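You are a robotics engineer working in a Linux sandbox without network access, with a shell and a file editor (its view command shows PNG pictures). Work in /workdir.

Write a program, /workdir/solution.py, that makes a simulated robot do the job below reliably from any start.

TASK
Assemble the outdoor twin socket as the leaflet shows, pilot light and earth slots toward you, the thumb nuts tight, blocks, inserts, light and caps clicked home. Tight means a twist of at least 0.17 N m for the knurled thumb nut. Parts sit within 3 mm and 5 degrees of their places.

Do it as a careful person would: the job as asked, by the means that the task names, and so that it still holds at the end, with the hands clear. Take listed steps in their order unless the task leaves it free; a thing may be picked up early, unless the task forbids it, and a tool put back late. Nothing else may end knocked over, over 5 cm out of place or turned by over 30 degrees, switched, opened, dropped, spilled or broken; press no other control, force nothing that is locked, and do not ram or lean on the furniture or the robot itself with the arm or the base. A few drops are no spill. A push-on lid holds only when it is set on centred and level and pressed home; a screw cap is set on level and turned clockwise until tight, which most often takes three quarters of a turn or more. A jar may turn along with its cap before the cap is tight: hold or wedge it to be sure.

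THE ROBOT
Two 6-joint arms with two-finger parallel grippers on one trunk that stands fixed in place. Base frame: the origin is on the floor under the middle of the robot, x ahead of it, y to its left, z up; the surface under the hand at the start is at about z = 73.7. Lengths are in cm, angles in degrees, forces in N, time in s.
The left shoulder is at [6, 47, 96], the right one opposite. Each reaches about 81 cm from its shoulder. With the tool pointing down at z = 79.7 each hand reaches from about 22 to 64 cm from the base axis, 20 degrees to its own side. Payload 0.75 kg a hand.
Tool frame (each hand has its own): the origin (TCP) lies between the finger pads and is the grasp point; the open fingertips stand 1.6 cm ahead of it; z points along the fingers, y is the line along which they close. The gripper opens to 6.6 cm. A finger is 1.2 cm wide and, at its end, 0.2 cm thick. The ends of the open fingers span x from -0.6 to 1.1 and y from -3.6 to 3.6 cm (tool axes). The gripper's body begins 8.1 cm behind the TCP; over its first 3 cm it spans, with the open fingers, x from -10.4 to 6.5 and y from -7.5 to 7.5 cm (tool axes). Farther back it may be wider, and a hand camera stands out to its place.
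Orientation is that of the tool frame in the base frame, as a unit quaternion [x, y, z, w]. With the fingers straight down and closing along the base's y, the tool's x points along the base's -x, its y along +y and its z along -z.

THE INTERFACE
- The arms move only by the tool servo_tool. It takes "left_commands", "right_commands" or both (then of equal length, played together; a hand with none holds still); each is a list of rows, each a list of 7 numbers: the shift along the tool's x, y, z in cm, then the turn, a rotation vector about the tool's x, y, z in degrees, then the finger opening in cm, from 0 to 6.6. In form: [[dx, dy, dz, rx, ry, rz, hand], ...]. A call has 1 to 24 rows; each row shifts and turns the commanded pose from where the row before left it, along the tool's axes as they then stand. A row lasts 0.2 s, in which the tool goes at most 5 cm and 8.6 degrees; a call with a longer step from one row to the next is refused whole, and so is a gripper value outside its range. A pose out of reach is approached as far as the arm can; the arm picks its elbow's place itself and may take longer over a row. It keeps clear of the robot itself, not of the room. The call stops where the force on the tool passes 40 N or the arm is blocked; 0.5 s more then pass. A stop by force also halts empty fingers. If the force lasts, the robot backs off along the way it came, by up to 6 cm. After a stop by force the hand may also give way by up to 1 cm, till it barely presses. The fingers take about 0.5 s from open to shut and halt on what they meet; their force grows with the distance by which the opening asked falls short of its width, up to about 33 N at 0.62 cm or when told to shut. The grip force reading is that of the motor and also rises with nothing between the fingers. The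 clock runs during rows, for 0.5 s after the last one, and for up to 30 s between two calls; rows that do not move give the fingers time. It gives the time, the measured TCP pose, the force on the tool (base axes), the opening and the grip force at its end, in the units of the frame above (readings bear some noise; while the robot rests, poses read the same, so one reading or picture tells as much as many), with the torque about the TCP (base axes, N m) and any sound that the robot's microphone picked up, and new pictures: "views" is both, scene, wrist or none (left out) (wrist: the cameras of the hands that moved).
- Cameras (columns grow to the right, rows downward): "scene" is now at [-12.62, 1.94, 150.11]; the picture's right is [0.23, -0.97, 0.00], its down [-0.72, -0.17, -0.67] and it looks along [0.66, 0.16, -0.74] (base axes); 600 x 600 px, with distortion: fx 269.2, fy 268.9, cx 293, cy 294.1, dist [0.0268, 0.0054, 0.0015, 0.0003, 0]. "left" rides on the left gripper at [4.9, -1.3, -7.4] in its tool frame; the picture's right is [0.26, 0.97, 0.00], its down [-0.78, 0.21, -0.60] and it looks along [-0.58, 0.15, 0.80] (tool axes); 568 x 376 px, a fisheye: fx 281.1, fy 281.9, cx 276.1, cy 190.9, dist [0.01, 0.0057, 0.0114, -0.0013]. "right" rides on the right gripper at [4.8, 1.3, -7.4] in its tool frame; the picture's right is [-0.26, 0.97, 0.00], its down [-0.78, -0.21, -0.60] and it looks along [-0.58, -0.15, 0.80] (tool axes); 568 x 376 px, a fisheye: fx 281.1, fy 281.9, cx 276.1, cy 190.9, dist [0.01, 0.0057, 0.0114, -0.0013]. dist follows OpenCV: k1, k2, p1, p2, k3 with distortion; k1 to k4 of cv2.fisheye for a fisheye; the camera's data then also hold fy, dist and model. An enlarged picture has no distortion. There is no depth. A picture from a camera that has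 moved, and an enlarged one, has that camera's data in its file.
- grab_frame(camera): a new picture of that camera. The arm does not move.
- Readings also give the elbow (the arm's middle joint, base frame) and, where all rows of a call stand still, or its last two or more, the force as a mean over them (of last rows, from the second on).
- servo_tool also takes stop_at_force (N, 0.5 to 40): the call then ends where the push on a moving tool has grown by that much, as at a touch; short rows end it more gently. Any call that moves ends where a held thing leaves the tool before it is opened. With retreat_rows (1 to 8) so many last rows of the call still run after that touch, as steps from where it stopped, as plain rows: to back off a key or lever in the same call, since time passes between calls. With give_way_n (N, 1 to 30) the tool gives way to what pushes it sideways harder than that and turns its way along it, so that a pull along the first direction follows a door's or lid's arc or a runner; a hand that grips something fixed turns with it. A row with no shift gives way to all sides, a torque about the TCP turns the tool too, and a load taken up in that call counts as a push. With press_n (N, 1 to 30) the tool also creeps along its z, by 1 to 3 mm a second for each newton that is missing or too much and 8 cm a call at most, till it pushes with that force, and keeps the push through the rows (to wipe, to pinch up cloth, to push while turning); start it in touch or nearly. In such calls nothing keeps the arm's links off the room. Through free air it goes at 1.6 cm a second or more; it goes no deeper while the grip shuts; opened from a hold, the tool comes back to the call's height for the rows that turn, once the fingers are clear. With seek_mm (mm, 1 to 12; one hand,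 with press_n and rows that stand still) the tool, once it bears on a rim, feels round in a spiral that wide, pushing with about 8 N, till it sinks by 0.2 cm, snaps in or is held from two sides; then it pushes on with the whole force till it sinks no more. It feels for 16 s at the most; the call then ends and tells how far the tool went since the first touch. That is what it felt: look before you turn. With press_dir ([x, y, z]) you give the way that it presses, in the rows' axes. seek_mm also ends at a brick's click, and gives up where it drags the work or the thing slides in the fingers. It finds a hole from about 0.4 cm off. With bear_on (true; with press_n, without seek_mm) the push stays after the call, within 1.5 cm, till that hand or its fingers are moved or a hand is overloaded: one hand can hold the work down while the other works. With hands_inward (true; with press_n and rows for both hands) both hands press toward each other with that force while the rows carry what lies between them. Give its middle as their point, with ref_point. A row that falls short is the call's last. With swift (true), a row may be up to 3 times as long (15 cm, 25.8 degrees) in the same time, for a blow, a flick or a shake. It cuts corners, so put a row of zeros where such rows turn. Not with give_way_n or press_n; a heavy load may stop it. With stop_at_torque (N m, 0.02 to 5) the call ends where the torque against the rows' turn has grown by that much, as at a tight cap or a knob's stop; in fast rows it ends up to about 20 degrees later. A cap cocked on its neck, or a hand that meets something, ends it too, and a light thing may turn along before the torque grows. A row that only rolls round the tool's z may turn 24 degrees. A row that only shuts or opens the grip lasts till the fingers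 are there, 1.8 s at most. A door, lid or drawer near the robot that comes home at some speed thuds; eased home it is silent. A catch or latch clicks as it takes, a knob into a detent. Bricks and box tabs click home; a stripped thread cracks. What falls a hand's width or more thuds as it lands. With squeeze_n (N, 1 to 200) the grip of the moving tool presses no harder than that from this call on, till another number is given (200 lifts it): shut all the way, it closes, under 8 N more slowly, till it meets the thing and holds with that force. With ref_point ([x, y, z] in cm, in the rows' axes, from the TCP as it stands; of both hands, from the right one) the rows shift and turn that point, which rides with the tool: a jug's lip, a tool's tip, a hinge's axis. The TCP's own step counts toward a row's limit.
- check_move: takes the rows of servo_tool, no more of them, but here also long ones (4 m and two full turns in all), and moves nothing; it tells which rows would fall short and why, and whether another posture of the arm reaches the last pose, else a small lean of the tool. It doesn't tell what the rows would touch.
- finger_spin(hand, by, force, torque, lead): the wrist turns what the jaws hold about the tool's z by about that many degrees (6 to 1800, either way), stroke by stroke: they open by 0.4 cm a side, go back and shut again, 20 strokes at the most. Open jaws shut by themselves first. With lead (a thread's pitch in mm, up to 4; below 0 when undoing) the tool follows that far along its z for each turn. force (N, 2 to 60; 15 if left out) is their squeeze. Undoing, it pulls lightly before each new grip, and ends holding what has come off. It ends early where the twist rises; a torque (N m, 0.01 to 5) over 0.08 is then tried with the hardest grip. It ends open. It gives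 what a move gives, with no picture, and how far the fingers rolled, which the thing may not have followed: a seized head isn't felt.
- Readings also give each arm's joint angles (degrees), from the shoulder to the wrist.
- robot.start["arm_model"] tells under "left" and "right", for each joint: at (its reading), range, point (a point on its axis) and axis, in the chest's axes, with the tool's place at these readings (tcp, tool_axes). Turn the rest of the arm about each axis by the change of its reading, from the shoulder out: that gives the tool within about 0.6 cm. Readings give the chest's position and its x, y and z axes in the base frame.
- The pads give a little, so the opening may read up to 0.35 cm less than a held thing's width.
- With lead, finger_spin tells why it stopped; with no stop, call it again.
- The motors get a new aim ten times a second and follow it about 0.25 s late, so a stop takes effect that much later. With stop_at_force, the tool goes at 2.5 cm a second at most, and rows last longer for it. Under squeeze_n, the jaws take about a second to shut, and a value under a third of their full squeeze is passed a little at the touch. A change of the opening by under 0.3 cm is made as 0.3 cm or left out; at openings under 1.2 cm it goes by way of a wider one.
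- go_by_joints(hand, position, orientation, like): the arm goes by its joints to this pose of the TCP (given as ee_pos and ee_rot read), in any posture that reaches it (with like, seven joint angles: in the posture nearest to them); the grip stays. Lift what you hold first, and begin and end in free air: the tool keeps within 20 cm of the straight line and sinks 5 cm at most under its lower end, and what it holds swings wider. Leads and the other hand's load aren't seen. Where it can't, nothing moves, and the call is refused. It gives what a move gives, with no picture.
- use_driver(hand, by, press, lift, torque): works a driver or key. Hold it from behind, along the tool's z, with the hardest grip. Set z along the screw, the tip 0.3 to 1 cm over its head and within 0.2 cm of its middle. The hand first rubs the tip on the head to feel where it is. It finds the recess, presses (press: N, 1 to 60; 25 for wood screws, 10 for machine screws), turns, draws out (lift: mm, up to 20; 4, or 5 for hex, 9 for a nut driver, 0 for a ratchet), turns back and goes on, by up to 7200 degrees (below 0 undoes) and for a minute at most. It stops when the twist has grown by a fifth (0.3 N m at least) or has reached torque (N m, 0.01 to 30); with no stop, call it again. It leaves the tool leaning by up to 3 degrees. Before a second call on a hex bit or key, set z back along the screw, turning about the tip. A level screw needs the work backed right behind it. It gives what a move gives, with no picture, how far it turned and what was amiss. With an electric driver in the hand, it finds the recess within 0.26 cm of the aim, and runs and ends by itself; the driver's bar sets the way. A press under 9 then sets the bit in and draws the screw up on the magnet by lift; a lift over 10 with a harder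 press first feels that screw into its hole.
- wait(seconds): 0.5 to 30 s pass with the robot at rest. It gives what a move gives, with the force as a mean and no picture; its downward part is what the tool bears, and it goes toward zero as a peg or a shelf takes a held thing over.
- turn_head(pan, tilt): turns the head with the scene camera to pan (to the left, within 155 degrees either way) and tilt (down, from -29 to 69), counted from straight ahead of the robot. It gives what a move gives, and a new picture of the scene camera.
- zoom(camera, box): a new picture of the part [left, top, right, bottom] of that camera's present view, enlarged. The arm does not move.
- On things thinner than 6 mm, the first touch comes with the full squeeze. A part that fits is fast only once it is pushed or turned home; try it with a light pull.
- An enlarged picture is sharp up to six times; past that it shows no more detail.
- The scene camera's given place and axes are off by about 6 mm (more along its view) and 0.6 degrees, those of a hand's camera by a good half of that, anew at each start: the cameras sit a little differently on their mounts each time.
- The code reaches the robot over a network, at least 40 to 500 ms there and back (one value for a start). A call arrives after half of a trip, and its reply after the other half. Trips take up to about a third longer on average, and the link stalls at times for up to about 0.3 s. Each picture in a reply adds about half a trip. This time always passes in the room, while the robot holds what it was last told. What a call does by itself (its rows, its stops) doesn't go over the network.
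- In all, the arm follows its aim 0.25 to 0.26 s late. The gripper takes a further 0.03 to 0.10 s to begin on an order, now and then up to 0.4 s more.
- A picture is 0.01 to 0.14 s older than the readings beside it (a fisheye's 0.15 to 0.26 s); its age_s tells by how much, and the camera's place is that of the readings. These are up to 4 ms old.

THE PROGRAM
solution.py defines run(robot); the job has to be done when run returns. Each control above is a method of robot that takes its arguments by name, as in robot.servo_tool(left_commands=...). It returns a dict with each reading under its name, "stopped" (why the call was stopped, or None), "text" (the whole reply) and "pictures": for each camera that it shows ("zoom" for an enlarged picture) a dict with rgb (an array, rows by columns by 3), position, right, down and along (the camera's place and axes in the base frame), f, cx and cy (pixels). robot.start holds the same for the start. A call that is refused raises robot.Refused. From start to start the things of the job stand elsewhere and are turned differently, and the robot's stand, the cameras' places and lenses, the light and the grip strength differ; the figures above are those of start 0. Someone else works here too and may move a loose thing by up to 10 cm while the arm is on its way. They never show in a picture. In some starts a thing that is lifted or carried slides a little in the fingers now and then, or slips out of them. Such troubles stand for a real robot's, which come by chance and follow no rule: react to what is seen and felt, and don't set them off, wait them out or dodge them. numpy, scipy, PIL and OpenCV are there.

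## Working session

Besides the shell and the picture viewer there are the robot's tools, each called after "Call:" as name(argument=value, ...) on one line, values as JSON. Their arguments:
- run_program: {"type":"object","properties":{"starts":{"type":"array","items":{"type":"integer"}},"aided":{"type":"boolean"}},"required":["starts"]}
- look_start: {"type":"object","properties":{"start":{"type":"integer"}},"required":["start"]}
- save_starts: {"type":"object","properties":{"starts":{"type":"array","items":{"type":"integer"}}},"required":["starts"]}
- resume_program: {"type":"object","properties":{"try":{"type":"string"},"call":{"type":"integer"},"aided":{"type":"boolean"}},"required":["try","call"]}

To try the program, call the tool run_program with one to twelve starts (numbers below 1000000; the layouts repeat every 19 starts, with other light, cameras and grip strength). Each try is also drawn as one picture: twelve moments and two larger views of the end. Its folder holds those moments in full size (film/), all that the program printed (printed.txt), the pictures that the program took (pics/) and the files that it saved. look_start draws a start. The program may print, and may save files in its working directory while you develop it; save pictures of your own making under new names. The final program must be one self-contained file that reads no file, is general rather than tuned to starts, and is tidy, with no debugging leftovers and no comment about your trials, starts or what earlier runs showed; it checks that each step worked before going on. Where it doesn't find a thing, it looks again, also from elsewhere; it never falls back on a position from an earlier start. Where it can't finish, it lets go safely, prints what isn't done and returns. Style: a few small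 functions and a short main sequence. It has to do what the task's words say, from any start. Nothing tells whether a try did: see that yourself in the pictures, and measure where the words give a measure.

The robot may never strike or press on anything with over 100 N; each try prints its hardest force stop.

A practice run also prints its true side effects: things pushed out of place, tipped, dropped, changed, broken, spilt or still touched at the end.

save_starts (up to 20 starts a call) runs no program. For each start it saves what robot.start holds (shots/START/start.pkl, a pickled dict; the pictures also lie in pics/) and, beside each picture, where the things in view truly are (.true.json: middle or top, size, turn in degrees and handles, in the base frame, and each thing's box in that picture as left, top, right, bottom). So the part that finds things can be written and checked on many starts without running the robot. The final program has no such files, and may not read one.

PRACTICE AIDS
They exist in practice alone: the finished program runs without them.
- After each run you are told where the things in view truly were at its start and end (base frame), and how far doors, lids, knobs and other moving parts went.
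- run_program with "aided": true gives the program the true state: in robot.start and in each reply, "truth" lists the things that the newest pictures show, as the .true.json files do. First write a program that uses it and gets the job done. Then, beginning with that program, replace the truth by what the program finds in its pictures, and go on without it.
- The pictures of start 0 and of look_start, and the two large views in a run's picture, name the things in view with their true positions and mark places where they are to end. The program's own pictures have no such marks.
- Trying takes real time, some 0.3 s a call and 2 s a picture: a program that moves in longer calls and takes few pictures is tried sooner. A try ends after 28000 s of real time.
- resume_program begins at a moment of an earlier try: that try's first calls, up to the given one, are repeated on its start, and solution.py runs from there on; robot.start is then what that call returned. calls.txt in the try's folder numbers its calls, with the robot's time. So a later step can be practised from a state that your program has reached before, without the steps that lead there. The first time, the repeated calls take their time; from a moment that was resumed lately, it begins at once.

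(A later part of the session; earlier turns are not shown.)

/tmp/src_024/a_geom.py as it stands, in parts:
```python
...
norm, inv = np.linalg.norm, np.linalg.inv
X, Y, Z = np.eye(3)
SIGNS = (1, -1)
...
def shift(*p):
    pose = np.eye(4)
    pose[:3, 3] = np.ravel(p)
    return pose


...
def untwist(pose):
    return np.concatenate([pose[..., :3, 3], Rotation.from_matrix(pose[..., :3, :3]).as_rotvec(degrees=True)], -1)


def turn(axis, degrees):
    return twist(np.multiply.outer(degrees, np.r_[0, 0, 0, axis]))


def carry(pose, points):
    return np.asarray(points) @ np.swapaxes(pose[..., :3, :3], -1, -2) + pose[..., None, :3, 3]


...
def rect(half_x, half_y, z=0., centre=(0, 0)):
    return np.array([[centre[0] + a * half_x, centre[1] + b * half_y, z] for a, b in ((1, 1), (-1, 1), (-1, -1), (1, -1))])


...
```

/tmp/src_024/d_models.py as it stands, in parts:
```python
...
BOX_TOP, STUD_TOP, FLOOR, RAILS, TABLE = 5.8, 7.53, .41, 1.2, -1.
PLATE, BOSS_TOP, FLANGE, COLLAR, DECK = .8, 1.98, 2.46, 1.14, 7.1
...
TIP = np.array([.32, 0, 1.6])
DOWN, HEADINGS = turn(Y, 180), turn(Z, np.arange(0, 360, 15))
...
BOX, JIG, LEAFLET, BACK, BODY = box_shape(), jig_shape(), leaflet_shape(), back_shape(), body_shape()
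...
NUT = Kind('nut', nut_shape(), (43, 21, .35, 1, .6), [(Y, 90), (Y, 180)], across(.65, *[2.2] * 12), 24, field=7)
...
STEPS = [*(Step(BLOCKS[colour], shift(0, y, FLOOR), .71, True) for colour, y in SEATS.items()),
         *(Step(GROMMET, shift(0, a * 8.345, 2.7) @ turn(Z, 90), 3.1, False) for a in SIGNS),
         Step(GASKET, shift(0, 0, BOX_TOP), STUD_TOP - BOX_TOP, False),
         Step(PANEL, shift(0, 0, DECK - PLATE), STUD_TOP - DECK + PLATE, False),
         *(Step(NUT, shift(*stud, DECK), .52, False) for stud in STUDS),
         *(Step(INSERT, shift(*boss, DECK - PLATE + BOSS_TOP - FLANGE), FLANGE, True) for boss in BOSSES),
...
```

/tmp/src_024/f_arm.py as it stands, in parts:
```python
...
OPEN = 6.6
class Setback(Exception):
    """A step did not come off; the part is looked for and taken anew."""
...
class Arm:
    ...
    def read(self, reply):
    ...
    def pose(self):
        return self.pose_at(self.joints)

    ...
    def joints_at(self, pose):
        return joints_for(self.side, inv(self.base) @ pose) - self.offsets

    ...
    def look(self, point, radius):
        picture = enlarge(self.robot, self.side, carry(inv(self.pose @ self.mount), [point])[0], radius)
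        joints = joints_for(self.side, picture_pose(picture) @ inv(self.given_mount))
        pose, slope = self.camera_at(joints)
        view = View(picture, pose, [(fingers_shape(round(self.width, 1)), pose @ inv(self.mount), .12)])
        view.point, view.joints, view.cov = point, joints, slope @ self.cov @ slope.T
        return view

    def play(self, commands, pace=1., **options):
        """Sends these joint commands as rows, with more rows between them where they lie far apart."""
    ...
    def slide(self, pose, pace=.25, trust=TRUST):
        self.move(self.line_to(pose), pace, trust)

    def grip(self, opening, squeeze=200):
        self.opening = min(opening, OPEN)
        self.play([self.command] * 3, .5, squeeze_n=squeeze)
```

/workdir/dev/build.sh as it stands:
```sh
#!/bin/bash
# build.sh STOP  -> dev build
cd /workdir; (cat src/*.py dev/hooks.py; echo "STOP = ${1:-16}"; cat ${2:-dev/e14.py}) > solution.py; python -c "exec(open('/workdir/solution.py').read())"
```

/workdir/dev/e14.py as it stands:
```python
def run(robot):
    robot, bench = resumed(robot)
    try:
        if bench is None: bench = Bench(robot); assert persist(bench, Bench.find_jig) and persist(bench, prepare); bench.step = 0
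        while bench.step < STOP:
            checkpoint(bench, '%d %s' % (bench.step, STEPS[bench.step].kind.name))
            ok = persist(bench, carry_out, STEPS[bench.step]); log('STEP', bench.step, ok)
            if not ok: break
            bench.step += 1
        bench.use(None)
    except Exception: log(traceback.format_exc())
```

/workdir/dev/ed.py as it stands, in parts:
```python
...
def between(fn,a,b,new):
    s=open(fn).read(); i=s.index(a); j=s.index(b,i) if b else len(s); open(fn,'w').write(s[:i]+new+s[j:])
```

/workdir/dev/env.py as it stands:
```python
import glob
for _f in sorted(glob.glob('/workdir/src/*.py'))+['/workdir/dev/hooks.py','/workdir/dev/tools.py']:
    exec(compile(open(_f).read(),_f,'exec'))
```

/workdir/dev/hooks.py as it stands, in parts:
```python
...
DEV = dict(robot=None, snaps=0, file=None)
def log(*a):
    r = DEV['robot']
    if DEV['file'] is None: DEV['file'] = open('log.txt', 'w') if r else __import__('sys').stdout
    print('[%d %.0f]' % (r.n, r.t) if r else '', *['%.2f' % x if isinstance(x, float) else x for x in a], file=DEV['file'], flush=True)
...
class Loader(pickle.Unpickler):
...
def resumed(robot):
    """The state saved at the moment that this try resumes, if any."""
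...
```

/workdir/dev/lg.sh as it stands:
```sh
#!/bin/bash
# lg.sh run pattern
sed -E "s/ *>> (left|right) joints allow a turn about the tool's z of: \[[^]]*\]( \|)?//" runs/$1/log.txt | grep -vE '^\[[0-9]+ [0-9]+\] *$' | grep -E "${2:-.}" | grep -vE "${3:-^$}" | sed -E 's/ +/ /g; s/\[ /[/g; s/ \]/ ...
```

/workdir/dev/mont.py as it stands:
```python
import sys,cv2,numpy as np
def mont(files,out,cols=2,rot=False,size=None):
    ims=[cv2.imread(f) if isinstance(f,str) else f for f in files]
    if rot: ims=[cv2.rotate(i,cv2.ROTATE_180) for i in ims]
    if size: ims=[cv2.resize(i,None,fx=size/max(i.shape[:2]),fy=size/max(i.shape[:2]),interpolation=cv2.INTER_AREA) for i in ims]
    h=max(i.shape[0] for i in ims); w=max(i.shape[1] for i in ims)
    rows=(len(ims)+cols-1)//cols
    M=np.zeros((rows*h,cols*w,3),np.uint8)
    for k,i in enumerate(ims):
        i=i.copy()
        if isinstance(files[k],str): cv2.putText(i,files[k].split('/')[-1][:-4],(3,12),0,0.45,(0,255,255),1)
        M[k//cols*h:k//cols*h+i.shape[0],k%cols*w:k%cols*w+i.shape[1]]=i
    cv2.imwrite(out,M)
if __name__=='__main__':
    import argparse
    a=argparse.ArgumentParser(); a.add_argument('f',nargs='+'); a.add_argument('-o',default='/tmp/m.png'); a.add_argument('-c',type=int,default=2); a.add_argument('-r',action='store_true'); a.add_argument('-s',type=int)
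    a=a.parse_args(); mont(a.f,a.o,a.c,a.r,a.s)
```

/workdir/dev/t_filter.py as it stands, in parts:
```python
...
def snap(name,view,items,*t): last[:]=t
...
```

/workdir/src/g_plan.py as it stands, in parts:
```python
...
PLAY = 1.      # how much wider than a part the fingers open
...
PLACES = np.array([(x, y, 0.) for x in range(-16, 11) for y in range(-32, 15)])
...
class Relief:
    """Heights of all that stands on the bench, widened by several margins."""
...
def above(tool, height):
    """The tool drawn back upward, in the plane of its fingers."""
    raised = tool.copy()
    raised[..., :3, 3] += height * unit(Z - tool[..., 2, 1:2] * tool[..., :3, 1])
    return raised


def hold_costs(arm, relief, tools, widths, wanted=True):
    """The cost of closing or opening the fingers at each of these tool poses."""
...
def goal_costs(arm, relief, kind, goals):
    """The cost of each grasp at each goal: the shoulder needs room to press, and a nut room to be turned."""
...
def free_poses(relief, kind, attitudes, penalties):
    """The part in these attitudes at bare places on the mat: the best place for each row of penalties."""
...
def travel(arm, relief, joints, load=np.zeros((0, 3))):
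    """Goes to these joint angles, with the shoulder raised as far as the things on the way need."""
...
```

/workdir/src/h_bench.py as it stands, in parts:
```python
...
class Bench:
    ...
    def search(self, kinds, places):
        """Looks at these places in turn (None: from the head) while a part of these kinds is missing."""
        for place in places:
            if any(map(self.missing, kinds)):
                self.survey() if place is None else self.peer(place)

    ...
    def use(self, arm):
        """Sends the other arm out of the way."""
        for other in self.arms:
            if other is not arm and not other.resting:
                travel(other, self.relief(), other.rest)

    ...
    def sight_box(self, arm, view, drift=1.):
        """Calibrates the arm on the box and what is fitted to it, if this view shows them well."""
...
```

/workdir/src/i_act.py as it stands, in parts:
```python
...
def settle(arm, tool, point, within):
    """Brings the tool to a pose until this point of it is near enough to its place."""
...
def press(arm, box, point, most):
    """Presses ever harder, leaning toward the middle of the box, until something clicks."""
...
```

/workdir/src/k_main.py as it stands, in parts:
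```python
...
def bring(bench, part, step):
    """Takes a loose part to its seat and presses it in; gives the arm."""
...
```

```bash
cd /workdir
cat > /tmp/t.py <<'E'
import json,glob,re,collections
d=collections.defaultdict(dict)
for f in glob.glob('shots/*/pics/*scene.true.json')+glob.glob('shots/*/*scene.true.json'):
    st=int(f.split('/')[1]); t=json.load(open(f)); t=t['things'] if isinstance(t,dict) else t
    import numpy as np
    for x in t:
        if 'panel' in x['name']:
            c=x.get('centre') or x.get('middle'); a=np.radians(x['yaw']+90)
            d[st%19][st]='%.1f %.1f %.1f'%(c[0]-5.05*np.cos(a)+24*np.sin(a),c[1]-5.05*np.sin(a)-24*np.cos(a),c[2]-2.2)
for f in glob.glob('runs/02*/log.txt'):
    st=int(re.search(r'start(\d+)',f)[1]); m=re.search(r'calibrated left \[ *([-\d.]+) +([-\d.]+) +([-\d.]+)',open(f).read())
    if m: d[st%19][st]='%.1f %.1f %.1f'%tuple(map(float,m.groups()))
for k in sorted(d): print(k,' | '.join('%d: %s'%i for i in sorted(d[k].items())))
E
python /tmp/t.py; grep -n -A22 'def layout' dev/tools.py
```

```text
0 0: 45.8 16.7 74.7 | 19: 45.9 16.8 75.4 | 95: 45.8 16.7 75.7
1 1: 46.5 5.6 74.8 | 20: 46.5 5.7 74.4
2 2: 50.8 0.8 75.9 | 40: 50.8 1.0 75.5 | 97: 50.8 1.0 74.0
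3 3: 48.8 3.9 75.8 | 22: 48.9 4.2 74.5 | 41: 48.8 4.1 74.5
4 4: 48.4 6.0 75.0 | 23: 48.3 6.4 75.3 | 42: 47.7 5.9 74.2 | 61: 48.5 6.6 74.4
5 5: 48.0 3.5 74.2 | 24: 47.9 4.0 74.2
6 6: 43.6 3.6 74.2 | 25: 48.8 -1.2 75.8
7 7: 50.4 6.4 75.6 | 102: 51.5 6.8 76.0
8 8: 48.3 4.5 75.1 | 27: 48.6 5.2 74.7 | 46: 48.4 5.0 75.7 | 103: 48.5 5.1 74.1
9 9: 48.6 5.7 74.8 | 104: 48.5 5.3 75.0
10 10: 48.8 8.2 74.1 | 105: 53.4 2.9 74.3
11 11: 52.5 4.1 75.9 | 106: 51.5 3.6 75.4
12 12: 47.2 3.9 75.4 | 31: 47.4 3.7 75.3 | 107: 46.9 3.3 76.0
13 13: 49.6 1.3 75.6 | 32: 50.2 1.3 75.0 | 51: 49.9 1.1 75.4 | 70: 50.2 1.4 74.8
14 14: 49.6 3.2 74.5 | 33: 49.3 2.6 74.3 | 109: 44.9 8.2 75.9
15 15: 49.3 0.1 75.5 | 110: 50.4 0.7 74.4
16 16: 48.7 3.6 75.2 | 35: 48.4 3.4 75.4 | 54: 48.2 3.1 75.1 | 111: 48.5 3.3 74.5
17 17: 47.7 1.5 75.7 | 112: 47.6 1.5 75.4
18 18: 50.0 3.0 74.4 | 37: 50.1 3.2 74.7 | 113: 50.7 3.8 74.3
107:def layout(st,rng=None):
108-    J,lf,P=pickle.load(open('/workdir/dev/layouts_raw.pkl','rb'))[st]
109-    b=Bench.__new__(Bench); b.robot=Dummy(st); b.arms=[Arm(b.robot,s) for s in ('left','right')]; b.jig=J; b.leaflet=lf; b.box=np.eye(4); b.refuted=[]; b.hold=None
110-    for a in b.arms: a.base=inv(J); a.joints=a.rest.copy()
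111-    b.parts=[Part(PANEL,shift(5,24,1.2)),Part(GASKET,shift(-10,24,1.2))]
112-    for n,c,tilt,yaw,h,p in P:
113-        k=next(k for k in KIT if k.name==n)
114-        if p is None or (tilt==0 and p[2,2]<0) or k is LIGHT: p=laid(k,turn(Z,yaw+90*(k is not LIGHT))@turn(Y,tilt if p is None or k is not LIGHT else 90*np.sign(p[:3,2]@turn(Z,yaw)[:3,0])),np.r_[c[:2],levels(c)[0]])
115-        elif tilt<45 and p[2,2]<0: p=p@shift(k.middle)@turn(Y,180)@shift(-k.middle)
116-        if rng is not None and tilt in (0,90): m=middle_of(k,p); p=shift(m)@turn(Z,rng.uniform(0,360))@shift(-m)@p
117-        b.parts.append(Part(k,p))
118-    return b
```

```bash
cd /workdir; cat > /tmp/t.py <<'E'
import warnings; warnings.simplefilter('ignore')
exec(open('/workdir/dev/env.py').read())
b=Loader(open('runs/025_start105/state/79.pkl','rb')).load()[0]
b.parts=[]
R=[Relief([(BOX,np.eye(4)),(JIG,np.eye(4))]+[(s.kind.shape,s.goal) for s in STEPS[:k]]) for k in range(16)]
for y in (-1,3,7):
  for x in (48,50,51,52,53.5,55,56):
    for a in b.arms: a.base=inv(shift(x,y,74.1)); a.offsets*=0
    print(y,x,' '.join('%4.0f'%min(goal_costs(a,r,s.kind,s.goal@s.kind.twins[:24 if s.kind is NUT else 2]).min() for a in b.arms) for r,s in zip(R,STEPS[:14])))
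E
python /tmp/t.py
```

```text
-1 48    1    3    2    0    0    1    1    3    6    7    3    1    1    1
-1 50    3    7    8    1    0    2    1    3    7    8    3    1    1    1
-1 51    4   10  inf    1    1    2    1    3    8    9    3    1    1    1
-1 52    6   18  inf    1    1    2    1    5    8    9    3    1    1    1
-1 53.5   15  inf  inf    1    1    2    1    6    9   10    4    1    1    1
-1 55  inf  inf  inf    1    1    2    1    7    9   11    6    1    2    1
-1 56  inf  inf  inf    1    1    2    1    7   10   11    6    1    2    1
3 48    1    1    2    0    1    1    0    3    8    6    3    1    0    1
3 50    1    2    3    0    1    1    1    3    9    7    5    1    1    1
3 51    1    4    5    0    1    1    1    3    9    7    6    1    1    1
3 52    3    5    8    0    1    1    1    3   10    8    6    1    1    1
3 53.5    6   10   18    1    1    2    1    3   11    8    7    2    1    1
3 55   11  inf  inf    1    1    2    1    4   11    9    8    2    1    1
3 56   17  inf  inf    1    2    2    1    5   12    9    8    2    1    1
7 48    1    0    1    0    1    1    0    3   10    3    7    1    0    1
7 50    1    1    1    0    1    1    0    3   10    5    7    1    0    1
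7 51    1    1    2    0    2    1    0    3   11    6    7    1    0    1
7 52    1    2    3    0    2    1    1    3   13    6    8    1    1    1
7 53.5    1    3    5    0    3    1    1    3   14    7    9    1    1    1
7 55    1    4    9    0    4    1    1    3   15    8    9    1    1    1
7 56    3    5   17    1    7    1    1    3   16    8   10    1    1    1
```

```bash
cd /workdir; cat > /tmp/e.py <<'E'
exec(open('/workdir/dev/ed.py').read())
f='src/k_main.py'
between(f,'def push_home(','def bring(','''def point_at(bench, spot):
    """Brings the nearly shut fingers of the arm that gets there best over a spot; gives that arm and its tool pose at the spot."""
    relief = bench.relief()
    poses = turn(Z, np.arange(0, 360, 20))[:, None, None] @ turn(Y, np.arange(0, 46, 5))[:, None] @ HEADINGS[::2]
    tools = shift(spot) @ poses.reshape(-1, 4, 4) @ DOWN @ shift(-TIP)
    costs = np.array([hold_costs(arm, relief, tools, np.array([.6 - PLAY])) for arm in bench.arms])
    which, best = np.unravel_index(costs.argmin(), costs.shape)
    arm, tool = bench.arms[which], tools[best]
    if np.isinf(costs.min()):
        raise Setback('the fingers do not get at it')
    bench.use(arm)
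    arm.opening, arm.clicked = .6, False
    travel(arm, relief, arm.joints_at(above(tool, 2)))
    return arm, tool


def push_home(bench, part, most):
    """Presses on the top of a seated part with the fingertips; gives the arm."""
    kind = part.kind
    spots = carry(part.pose, kind.height * Z[None] if kind.radius < 5 else rect(4.65, 5.6, min(kind.height, PLATE)))
    arm, tool = point_at(bench, spots[spots[:, 2].argmax()] + .9 * Z)
    bench.sight_box(arm, arm.look(part.middle, 8))
    settle(arm, tool, TIP, (.15, .15, .3))
    arm.slide(above(tool, -.9), .1, trust=0)
    press(arm, bench.box, TIP, most)
    arm.slide(above(tool, 3))
    arm.grip(OPEN)
    part.clicked = arm.clicked
    return arm


''')
E
python /tmp/e.py; cat > dev/e15.py <<'E'
def where(bench):
    r = bench.robot.grab_frame(camera='scene')
    log('  where', [(t['name'][-6:], t['centre'], t['yaw']) for t in DEV['truth'] if 'panel' in t['name'] or 'red term' in t['name']])
def run(robot):
    robot, bench = resumed(robot)
    try:
        where(bench)
        spot = free_poses(bench.relief(), NUT, np.eye(4)[None], [norm(PLACES - (-11, 2, 0), axis=1) / 3])[0, :3, 3]
        arm, tool = point_at(bench, spot + .9 * Z)
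        log(spot, arm.side, untwist(tool), arm.joints_at(tool))
        settle(arm, tool, TIP, (.5, .5, .5))
        for depth, x in ((1.5, 0), (1.5, -1), (2.2, -1), (2.2, -2), (3, -2), (3, -3), (3, -4)):
            arm.slide(shift(x, 0, -depth) @ tool, .1, trust=0)
            log(depth, x, carry(arm.pose, [TIP])[0] - spot, arm.force); where(bench)
        arm.slide(above(arm.pose, 3))
    except Exception: log(traceback.format_exc())
E
dev/build.sh 16 dev/e15.py
```

```text
(no output)
```

Call:
resume_program(try="025_start105", call=79, aided=true)

```text
start 105: the program ran to its end; ended at 222 s after 22 calls; force stops 0; side effects: none; picture: runs/026_start105/film.png
truly, at the start (base frame, cm): orange gasket middle [45.2, 27.6, 75.7], turned -94.0 degrees; blue socket panel middle [60.1, 26.5, 76.5], turned -94.0 degrees; grey cable grommet middle [44.5, -8.5, 75.8], turned 79.0 degrees; grey cable grommet middle [52.1, -35.8, 74.8], turned 170.0 degrees; red terminal block middle [32.9, -26.4, 75.1], turned 115.0 degrees; blue terminal block middle [38.4, -19.1, 75.1], turned 132.0 degrees; green terminal block middle [34.4, -20.9, 75.1], turned -89.0 degrees; knurled thumb nut middle [40.3, 3.3, 74.9], turned 123.0 degrees; knurled thumb nut middle [62.3, -27.8, 74.9], turned 123.0 degrees; knurled thumb nut middle [51.6, -23.0, 74.9], turned -94.0 degrees; knurled thumb nut middle [51.2, -28.0, 74.9], turned -94.0 degrees; cream socket insert middle [64.6, -2.6, 76.0], turned 143.0 degrees; grey weather cap middle [37.9, -3.3, 75.5], turned -114.0 degrees; cream socket insert middle [63.1, -20.1, 76.0], turned 60.0 degrees; grey weather cap middle [37.4, 11.1, 75.5], turned -176.0 degrees; red pilot light middle [46.5, -31.2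, 75.1], turned -98.0 degrees
truly, at the end (base frame, cm): orange gasket middle [45.2, 27.6, 75.7], turned -94.0 degrees; blue socket panel middle [60.1, 26.5, 76.5], turned -94.0 degrees; grey cable grommet middle [44.5, -8.5, 75.8], turned 79.0 degrees; grey cable grommet middle [52.1, -35.8, 74.8], turned 170.0 degrees; red terminal block middle [32.9, -26.4, 75.1], turned 115.0 degrees; blue terminal block middle [38.4, -19.1, 75.1], turned 132.0 degrees; green terminal block middle [34.4, -20.9, 75.1], turned -89.0 degrees; knurled thumb nut middle [40.3, 3.3, 74.9], turned 123.0 degrees; knurled thumb nut middle [62.3, -27.8, 74.9], turned 123.0 degrees; knurled thumb nut middle [51.6, -23.0, 74.9], turned -94.0 degrees; knurled thumb nut middle [51.2, -28.0, 74.9], turned -94.0 degrees; cream socket insert middle [54.1, -13.1, 76.0], turned -169.0 degrees; grey weather cap middle [37.9, -3.3, 75.5], turned -114.0 degrees; cream socket insert middle [63.1, -20.1, 76.0], turned 60.0 degrees; grey weather cap middle [37.4, 11.1, 75.5], turned -176.0 degrees; red pilot light middle [45.9, -31.1, 75.1], turned 172.0 degrees
```

```bash
cd /workdir; dev/lg.sh 026_start105
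```

```text
[79 0] RESUMED (np.float64(0.14142135623731653), '/workdir/runs/025_start105/state/79.pkl')
[80 0] >> taken
[80 0] where [(' panel', [60.1, 26.5, 76.5], -94.0), (' block', [32.9, -26.4, 75.1], 115.0)]
[85 199] [-10. 4. 0.] left [-9.76 3.79 2.5 61.56 169.14 -0.] [-46.47 53.2 61.56 0.69 65.03 -3.7]
[85 199] settle [0.2 0.09 1.82] [0.17 -1.28 -1.24 0.11 2.87 0.]
[86 200] settle [0.1 -0.18 0.06] [-0.03 0.5 -1.14 -0.09 0.78 -0.1]
[87 202] 1.50 0 [0.05 -0.1 -0.04] [0. 0.4 9.5]
[88 202] >> taken
[88 202] where [(' panel', [60.1, 26.5, 76.5], -94.0), (' block', [32.9, -26.4, 75.1], 115.0)]
[89 204] 1.50 -1 [-0.55 0.1 -0.05] [5. -3.4 1.3]
[90 204] >> taken
[90 204] where [(' panel', [60.1, 26.5, 76.5], -94.0), (' block', [32.9, -26.4, 75.1], 115.0)]
[91 207] 2.20 -1 [-0.52 0.07 -0.07] [-3.3 4.9 14.9]
[92 207] >> taken
[92 207] where [(' panel', [60.1, 26.5, 76.5], -94.0), (' block', [32.9, -26.4, 75.1], 115.0)]
[93 209] 2.20 -2 [-0.63 0.09 -0.04] [6.1 -1. 8.8]
[94 209] >> taken
[94 209] where [(' panel', [60.1, 26.5, 76.5], -94.0), (' block', [32.9, -26.4, 75.1], 115.0)]
[95 211] 3 -2 [-0.61 0.1 -0.06] [0. 3.9 19.3]
[96 211] >> taken
[96 211] where [(' panel', [60.1, 26.5, 76.5], -94.0), (' block', [32.9, -26.4, 75.1], 115.0)]
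[97 215] 3 -3 [-0.62 0.1 -0.04] [8. -1.6 15.3]
[98 215] >> taken
[98 215] where [(' panel', [60.1, 26.5, 76.5], -94.0), (' block', [32.9, -26.4, 75.1], 115.0)]
[99 219] 3 -4 [-1.49 0.15 -0.02] [8.3 -2.8 15.3]
[100 219] >> taken
[100 219] where [(' panel', [60.1, 26.5, 76.5], -94.0), (' block', [32.9, -26.4, 75.1], 115.0)]
```

```bash
cd /workdir; cat > dev/e15.py <<'E'
def where(bench):
    r = bench.robot.grab_frame(camera='scene')
    return [(t['centre'], t['yaw']) for t in DEV['truth'] if 'panel' in t['name'] or 'red term' in t['name']]
def run(robot):
    robot, bench = resumed(robot)
    try:
        spot = FLOOR * Z
        arm, tool = point_at(bench, spot + .9 * Z)
        log(spot, arm.side, tool[:3, :3], arm.joints_at(tool))
        bench.sight_box(arm, arm.look(spot, 8))
        settle(arm, tool, TIP, (.2, .2, .3))
        for depth, x in ((.8, 0), (.8, -1), (.8, -2), (.8, -3), (.8, -4), (.8, -5)):
            arm.slide(shift(x, 0, -depth) @ tool, .1, trust=0)
            log(depth, x, carry(arm.pose, [TIP])[0] - spot, arm.force, where(bench))
            v = arm.look(spot, 10); snap('v', v, [(BOX, np.eye(4))])
        arm.slide(above(arm.pose, 3))
    except Exception: log(traceback.format_exc())
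E
dev/build.sh 16 dev/e15.py
```

```text
(no output)
```

Call:
resume_program(try="025_start105", call=79, aided=true)

```text
start 105: the program ran to its end; ended at 218 s after 26 calls; force stops 0; side effects: od housing is still touched; picture: runs/027_start105/film.png
truly, at the start (base frame, cm): orange gasket middle [45.2, 27.6, 75.7], turned -94.0 degrees; blue socket panel middle [60.1, 26.5, 76.5], turned -94.0 degrees; grey cable grommet middle [44.5, -8.5, 75.8], turned 79.0 degrees; grey cable grommet middle [52.1, -35.8, 74.8], turned 170.0 degrees; red terminal block middle [32.9, -26.4, 75.1], turned 115.0 degrees; blue terminal block middle [38.4, -19.1, 75.1], turned 132.0 degrees; green terminal block middle [34.4, -20.9, 75.1], turned -89.0 degrees; knurled thumb nut middle [40.3, 3.3, 74.9], turned 123.0 degrees; knurled thumb nut middle [62.3, -27.8, 74.9], turned 123.0 degrees; knurled thumb nut middle [51.6, -23.0, 74.9], turned -94.0 degrees; knurled thumb nut middle [51.2, -28.0, 74.9], turned -94.0 degrees; cream socket insert middle [64.6, -2.6, 76.0], turned 143.0 degrees; grey weather cap middle [37.9, -3.3, 75.5], turned -114.0 degrees; cream socket insert middle [63.1, -20.1, 76.0], turned 60.0 degrees; grey weather cap middle [37.4, 11.1, 75.5], turned -176.0 degrees; red pilot light middle [46.5, -31.2, 75.1], turned -98.0 degrees
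truly, at the end (base frame, cm): orange gasket middle [45.2, 27.6, 75.7], turned -94.0 degrees; blue socket panel middle [60.1, 26.5, 76.5], turned -94.0 degrees; grey cable grommet middle [44.5, -8.5, 75.8], turned 79.0 degrees; grey cable grommet middle [52.1, -35.8, 74.8], turned 170.0 degrees; red terminal block middle [32.9, -26.4, 75.1], turned 115.0 degrees; blue terminal block middle [38.4, -19.1, 75.1], turned 132.0 degrees; green terminal block middle [34.4, -20.9, 75.1], turned -89.0 degrees; knurled thumb nut middle [40.3, 3.3, 74.9], turned 123.0 degrees; knurled thumb nut middle [62.3, -27.8, 74.9], turned 123.0 degrees; knurled thumb nut middle [51.6, -23.0, 74.9], turned -94.0 degrees; knurled thumb nut middle [51.2, -28.0, 74.9], turned -94.0 degrees; cream socket insert middle [54.1, -13.1, 76.0], turned -169.0 degrees; grey weather cap middle [37.9, -3.3, 75.5], turned -114.0 degrees; cream socket insert middle [63.1, -20.1, 76.0], turned 60.0 degrees; grey weather cap middle [37.4, 11.1, 75.5], turned -176.0 degrees; red pilot light middle [45.9, -31.1, 75.1], turned 172.0 degrees
```

```bash
cd /workdir; dev/lg.sh 027_start105 . 'taken|_v$'; python dev/mont.py runs/027_start105/snaps/*_v.jpg -c 3 -s 400
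```

```text
[79 0] RESUMED (np.float64(0.14142135623731653), '/workdir/runs/025_start105/state/79.pkl')
[84 197] [0. 0. 0.41] left [[-0.03 -0.98 0.17]
 [-0.95 -0.03 -0.3]
 [0.3 -0.17 -0.94]] [-40.25 61.5 46.82 -9.08 53.42 -122.95]
[85 197] #001_box 0.79 121 [0.03 0.08 -0.01 0.02 0.01 0.02]
[85 197] settle [-0.1 -0. 1.92] [-0.11 -2.1 0.37 0.4 1.68 -0.81]
[86 199] settle [0.01 -0.07 -0.07] [-0.05 0.68 -1.37 0.19 1.15 -0.41]
[88 201] 0.80 0 [0.07 0.05 0.24] [-4.1 3. 2.9] [([60.1, 26.5, 76.5], -94.0), ([32.9, -26.4, 75.1], 115.0)]
[91 204] 0.80 -1 [-0.36 0.32 0.47] [8.4 -5.8 -2.6] [([60.1, 26.5, 76.5], -94.0), ([32.9, -26.4, 75.1], 115.0)]
[94 206] 0.80 -2 [-0.89 0.55 0.93] [9.1 -4.7 0.3] [([60.1, 26.5, 76.5], -94.0), ([32.9, -26.4, 75.1], 115.0)]
[97 209] 0.80 -3 [-1.37 0.62 1.16] [10.5 -5. -0.5] [([60.1, 26.5, 76.5], -94.0), ([32.9, -26.4, 75.1], 115.0)]
[100 212] 0.80 -4 [-2.52 0.58 1.03] [8.2 -3.5 -0.2] [([60.1, 26.5, 76.5], -94.0), ([32.9, -26.4, 75.1], 115.0)]
[103 215] 0.80 -5 [-3.8 0.57 1.05] [7.8 -3.6 0.4] [([60.1, 26.5, 76.5], -94.0), ([32.9, -26.4, 75.1], 115.0)]
```

```bash
cd /workdir; ls runs | tr '\n' ' ' | cut -c1-900; echo; ls runs/011* | head -30; grep -rl 'truly' runs --include=*.txt | head
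```

```text
002_start1 003_start1 004_start1 005_start1 006_start0 006_start1 006_start10 006_start11 006_start2 006_start3 006_start4 006_start5 006_start6 006_start7 006_start8 006_start9 007_start12 007_start13 007_start15 007_start17 008_start3 009_start3 010_start3 011_start12 011_start3 012_start1 012_start12 012_start3 012_start6 013_start3 014_start3 015_start1 015_start12 015_start6 016_start1 016_start12 016_start3 016_start6 017_start6 019_start6 020_start6 021_start19 021_start40 021_start42 021_start46 021_start51 021_start54 022_start22 022_start23 022_start27 022_start31 022_start32 022_start33 022_start35 022_start37 023_start20 023_start24 023_start25 023_start41 023_start61 023_start70 024_start102 024_start103 024_start61 024_start70 024_start95 024_start97 025_start104 025_start105 025_start106 025_start107 025_start109 025_start110 025_start111 025_start112 025_start113 026_star

runs/011_start12:
calls.txt
film
film.png
log.txt
pics
printed.txt
snaps
solution.py
state

runs/011_start3:
calls.txt
film
film.png
log.txt
pics
printed.txt
snaps
solution.py
state
```

View /workdir/runs/027_start105/film.png

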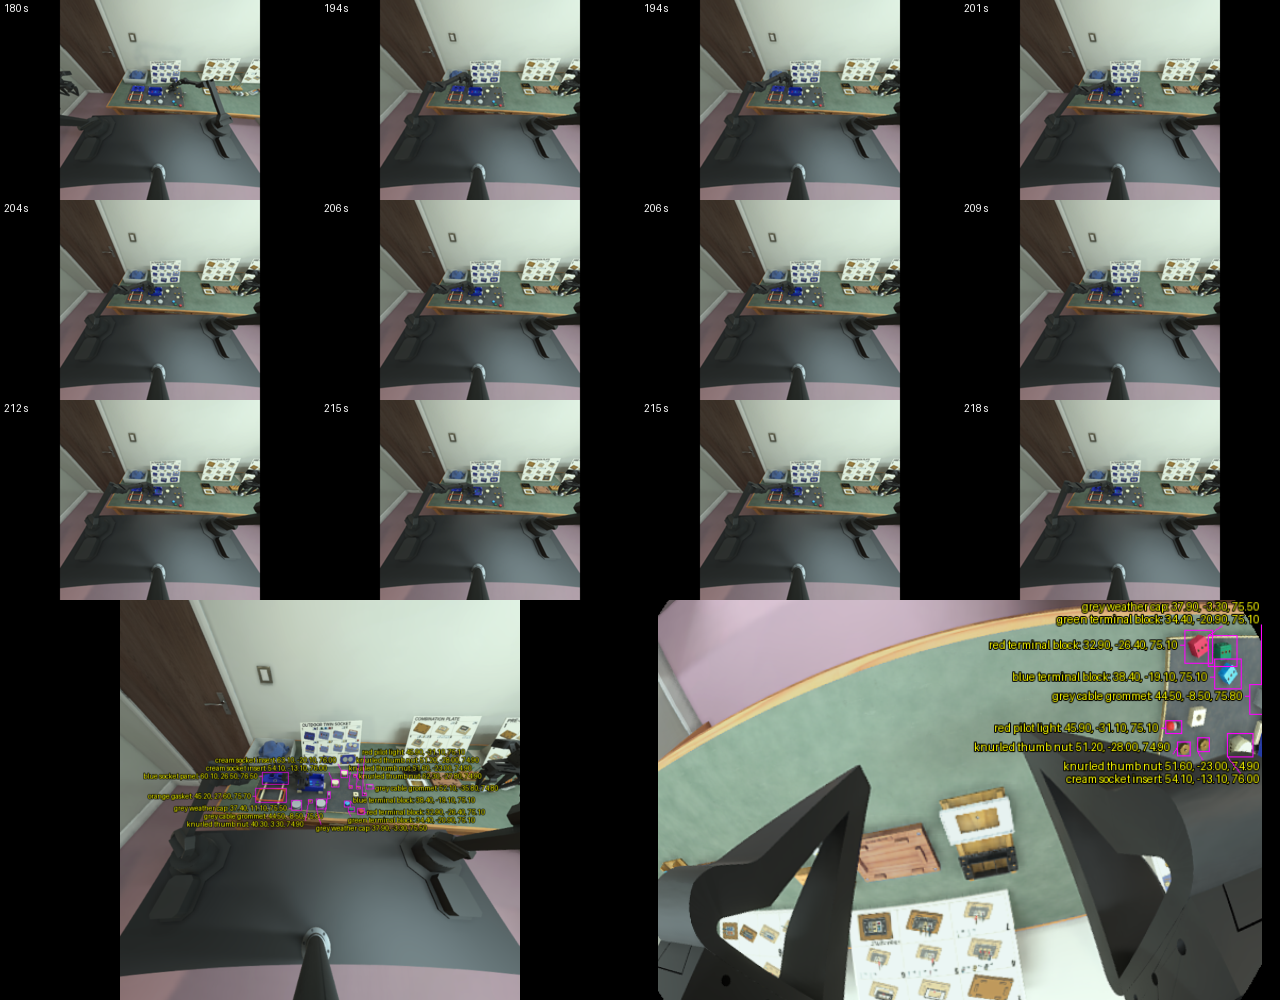

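```bash
cd /workdir; cat > /tmp/e.py <<'E'
exec(open('/workdir/dev/ed.py').read())
f='src/k_main.py'
between(f,'def point_at(','    bench.sight_box(arm, arm.look(part.middle, 8))','''def go_over(bench, ways, opening):
    """Brings a hand over the easiest of these poses of the fingertips; gives that arm and its tool pose."""
    relief, tools = bench.relief(), ways.reshape(-1, 4, 4) @ DOWN @ shift(-TIP)
    costs = np.array([hold_costs(arm, relief, tools, np.array([opening - PLAY])) for arm in bench.arms])
    which, best = np.unravel_index(costs.argmin(), costs.shape)
    arm, tool = bench.arms[which], tools[best]
    if np.isinf(costs.min()):
        raise Setback('the fingers do not get at it')
    log('go over', costs.min(1))  # DEV
    bench.use(arm)
    arm.opening, arm.clicked = opening, False
    travel(arm, relief, arm.joints_at(above(tool, 2)))
    return arm, tool


def push_home(bench, part, most):
    """Presses on the top of a seated part with the fingertips; gives the arm."""
    kind = part.kind
    spots = carry(part.pose, kind.height * Z[None] if kind.radius < 5 else rect(4.65, 5.6, min(kind.height, PLATE)))
    ways = turn(Z, np.arange(0, 360, 20))[:, None, None] @ turn(Y, np.arange(0, 46, 5))[:, None] @ HEADINGS[::2]
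    arm, tool = go_over(bench, shift(spots[spots[:, 2].argmax()] + .9 * Z) @ ways, .6)
''')
E
python /tmp/e.py; cat > dev/e15.py <<'E'
def where(bench):
    r = bench.robot.grab_frame(camera='scene')
    return [(t['centre'], t['yaw']) for t in DEV['truth'] if 'panel' in t['name'] or 'red term' in t['name']]
def run(robot):
    robot, bench = resumed(robot)
    try:
        ways = turn(X, np.arange(-60, 61, 4))[:, None] @ turn(Z, [90, 270])
        arm, tool = go_over(bench, np.array([shift(0, a * 9.3, .3) @ ways for a in SIGNS]), 6.)
        log(arm.side, tool[:3, 2], arm.joints_at(tool))
        spot = carry(tool, [TIP])[0]
        bench.sight_box(arm, arm.look(spot, 10))
        settle(arm, tool, TIP, (.25, .25, .2))
        arm.grip(0); log(arm.width)
        for x in (-1, -2, -3, -4, -5):
            arm.slide(shift(x, 0, 0) @ tool, .1, trust=0)
            log(x, carry(arm.pose, [TIP])[0] - spot, arm.force, arm.width, where(bench))
            v = arm.look(spot, 10); snap('v', v, [(BOX, np.eye(4))])
        arm.play([arm.joints], .3); arm.grip(6.)
        arm.slide(above(arm.pose, 3))
    except Exception: log(traceback.format_exc())
E
dev/build.sh 16 dev/e15.py
```

```text
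(no output)
```

Call:
resume_program(try="025_start105", call=79, aided=true)

```text
start 105: the program ran to its end; ended at 219 s after 26 calls; force stops 0; side effects: none; picture: runs/028_start105/film.png
truly, at the start (base frame, cm): orange gasket middle [45.2, 27.6, 75.7], turned -94.0 degrees; blue socket panel middle [60.1, 26.5, 76.5], turned -94.0 degrees; grey cable grommet middle [44.5, -8.5, 75.8], turned 79.0 degrees; grey cable grommet middle [52.1, -35.8, 74.8], turned 170.0 degrees; red terminal block middle [32.9, -26.4, 75.1], turned 115.0 degrees; blue terminal block middle [38.4, -19.1, 75.1], turned 132.0 degrees; green terminal block middle [34.4, -20.9, 75.1], turned -89.0 degrees; knurled thumb nut middle [40.3, 3.3, 74.9], turned 123.0 degrees; knurled thumb nut middle [62.3, -27.8, 74.9], turned 123.0 degrees; knurled thumb nut middle [51.6, -23.0, 74.9], turned -94.0 degrees; knurled thumb nut middle [51.2, -28.0, 74.9], turned -94.0 degrees; cream socket insert middle [64.6, -2.6, 76.0], turned 143.0 degrees; grey weather cap middle [37.9, -3.3, 75.5], turned -114.0 degrees; cream socket insert middle [63.1, -20.1, 76.0], turned 60.0 degrees; grey weather cap middle [37.4, 11.1, 75.5], turned -176.0 degrees; red pilot light middle [46.5, -31.2, 75.1], turned -98.0 degrees
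truly, at the end (base frame, cm): orange gasket middle [40.7, 28.3, 75.7], turned -91.0 degrees; blue socket panel middle [55.9, 28.0, 76.5], turned -91.0 degrees; grey cable grommet middle [42.3, -7.7, 75.8], turned 83.0 degrees; grey cable grommet middle [52.1, -35.8, 74.8], turned 170.0 degrees; red terminal block middle [32.0, -26.5, 75.1], turned 119.0 degrees; blue terminal block middle [36.9, -18.8, 75.1], turned 136.0 degrees; green terminal block middle [33.1, -20.8, 75.1], turned -85.0 degrees; knurled thumb nut middle [37.3, 3.7, 74.9], turned 127.0 degrees; knurled thumb nut middle [61.4, -25.9, 74.9], turned 126.0 degrees; knurled thumb nut middle [50.3, -21.8, 74.9], turned -90.0 degrees; knurled thumb nut middle [50.3, -26.8, 74.9], turned -90.0 degrees; cream socket insert middle [52.2, -11.8, 76.0], turned -165.0 degrees; grey weather cap middle [35.4, -3.0, 75.5], turned -110.0 degrees; cream socket insert middle [61.6, -18.2, 76.0], turned 63.0 degrees; grey weather cap middle [33.9, 11.3, 75.5], turned -172.0 degrees; red pilot light middle [45.3, -30.2, 75.1], turned 176.0 degrees
```

```bash
cd /workdir; dev/lg.sh 028_start105 . 'taken|_v$'
```

```text
[79 0] RESUMED (np.float64(0.14142135623731653), '/workdir/runs/025_start105/state/79.pkl')
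[79 0] go over [4.17 4.5]
[84 198] left [0. -0.34 -0.94] [-29.4 56.88 58.31 -20.68 57.52 -106.3]
[85 198] #001_box 0.74 199 [0.12 0.03 0.04 0.06 -0.04 0.17]
[85 198] settle [0.27 -0.01 1.99] [0.13 -1.45 -1.19 0.5 2.55 -1.02]
[86 200] settle [-0.03 -0.09 -0.09] [-0.05 0.64 -1.16 0.11 1.09 -0.52]
[87 202] 4.98
[89 204] -1 [-0.51 0.04 -0.06] [14.4 -7.6 -6.5] 5.00 [([59.5, 26.7, 76.5], -94.0), ([32.8, -26.4, 75.1], 115.0)]
[92 206] -2 [-1.34 0.35 -0.05] [14. -8.1 -6.6] 4.98 [([58.6, 27.1, 76.5], -93.0), ([32.6, -26.4, 75.1], 116.0)]
[95 209] -3 [-2.13 0.62 -0.03] [14. -6.9 -8.1] 5.00 [([57.7, 27.5, 76.5], -92.0), ([32.4, -26.4, 75.1], 117.0)]
[98 211] -4 [-2.74 0.81 0.04] [14.5 -6.9 -6.8] 5.00 [([57.0, 27.7, 76.5], -92.0), ([32.3, -26.4, 75.1], 118.0)]
[101 214] -5 [-3.71 1.06 0.09] [13.3 -7. -7.9] 5.00 [([55.9, 28.0, 76.5], -91.0), ([32.0, -26.5, 75.1], 119.0)]
```

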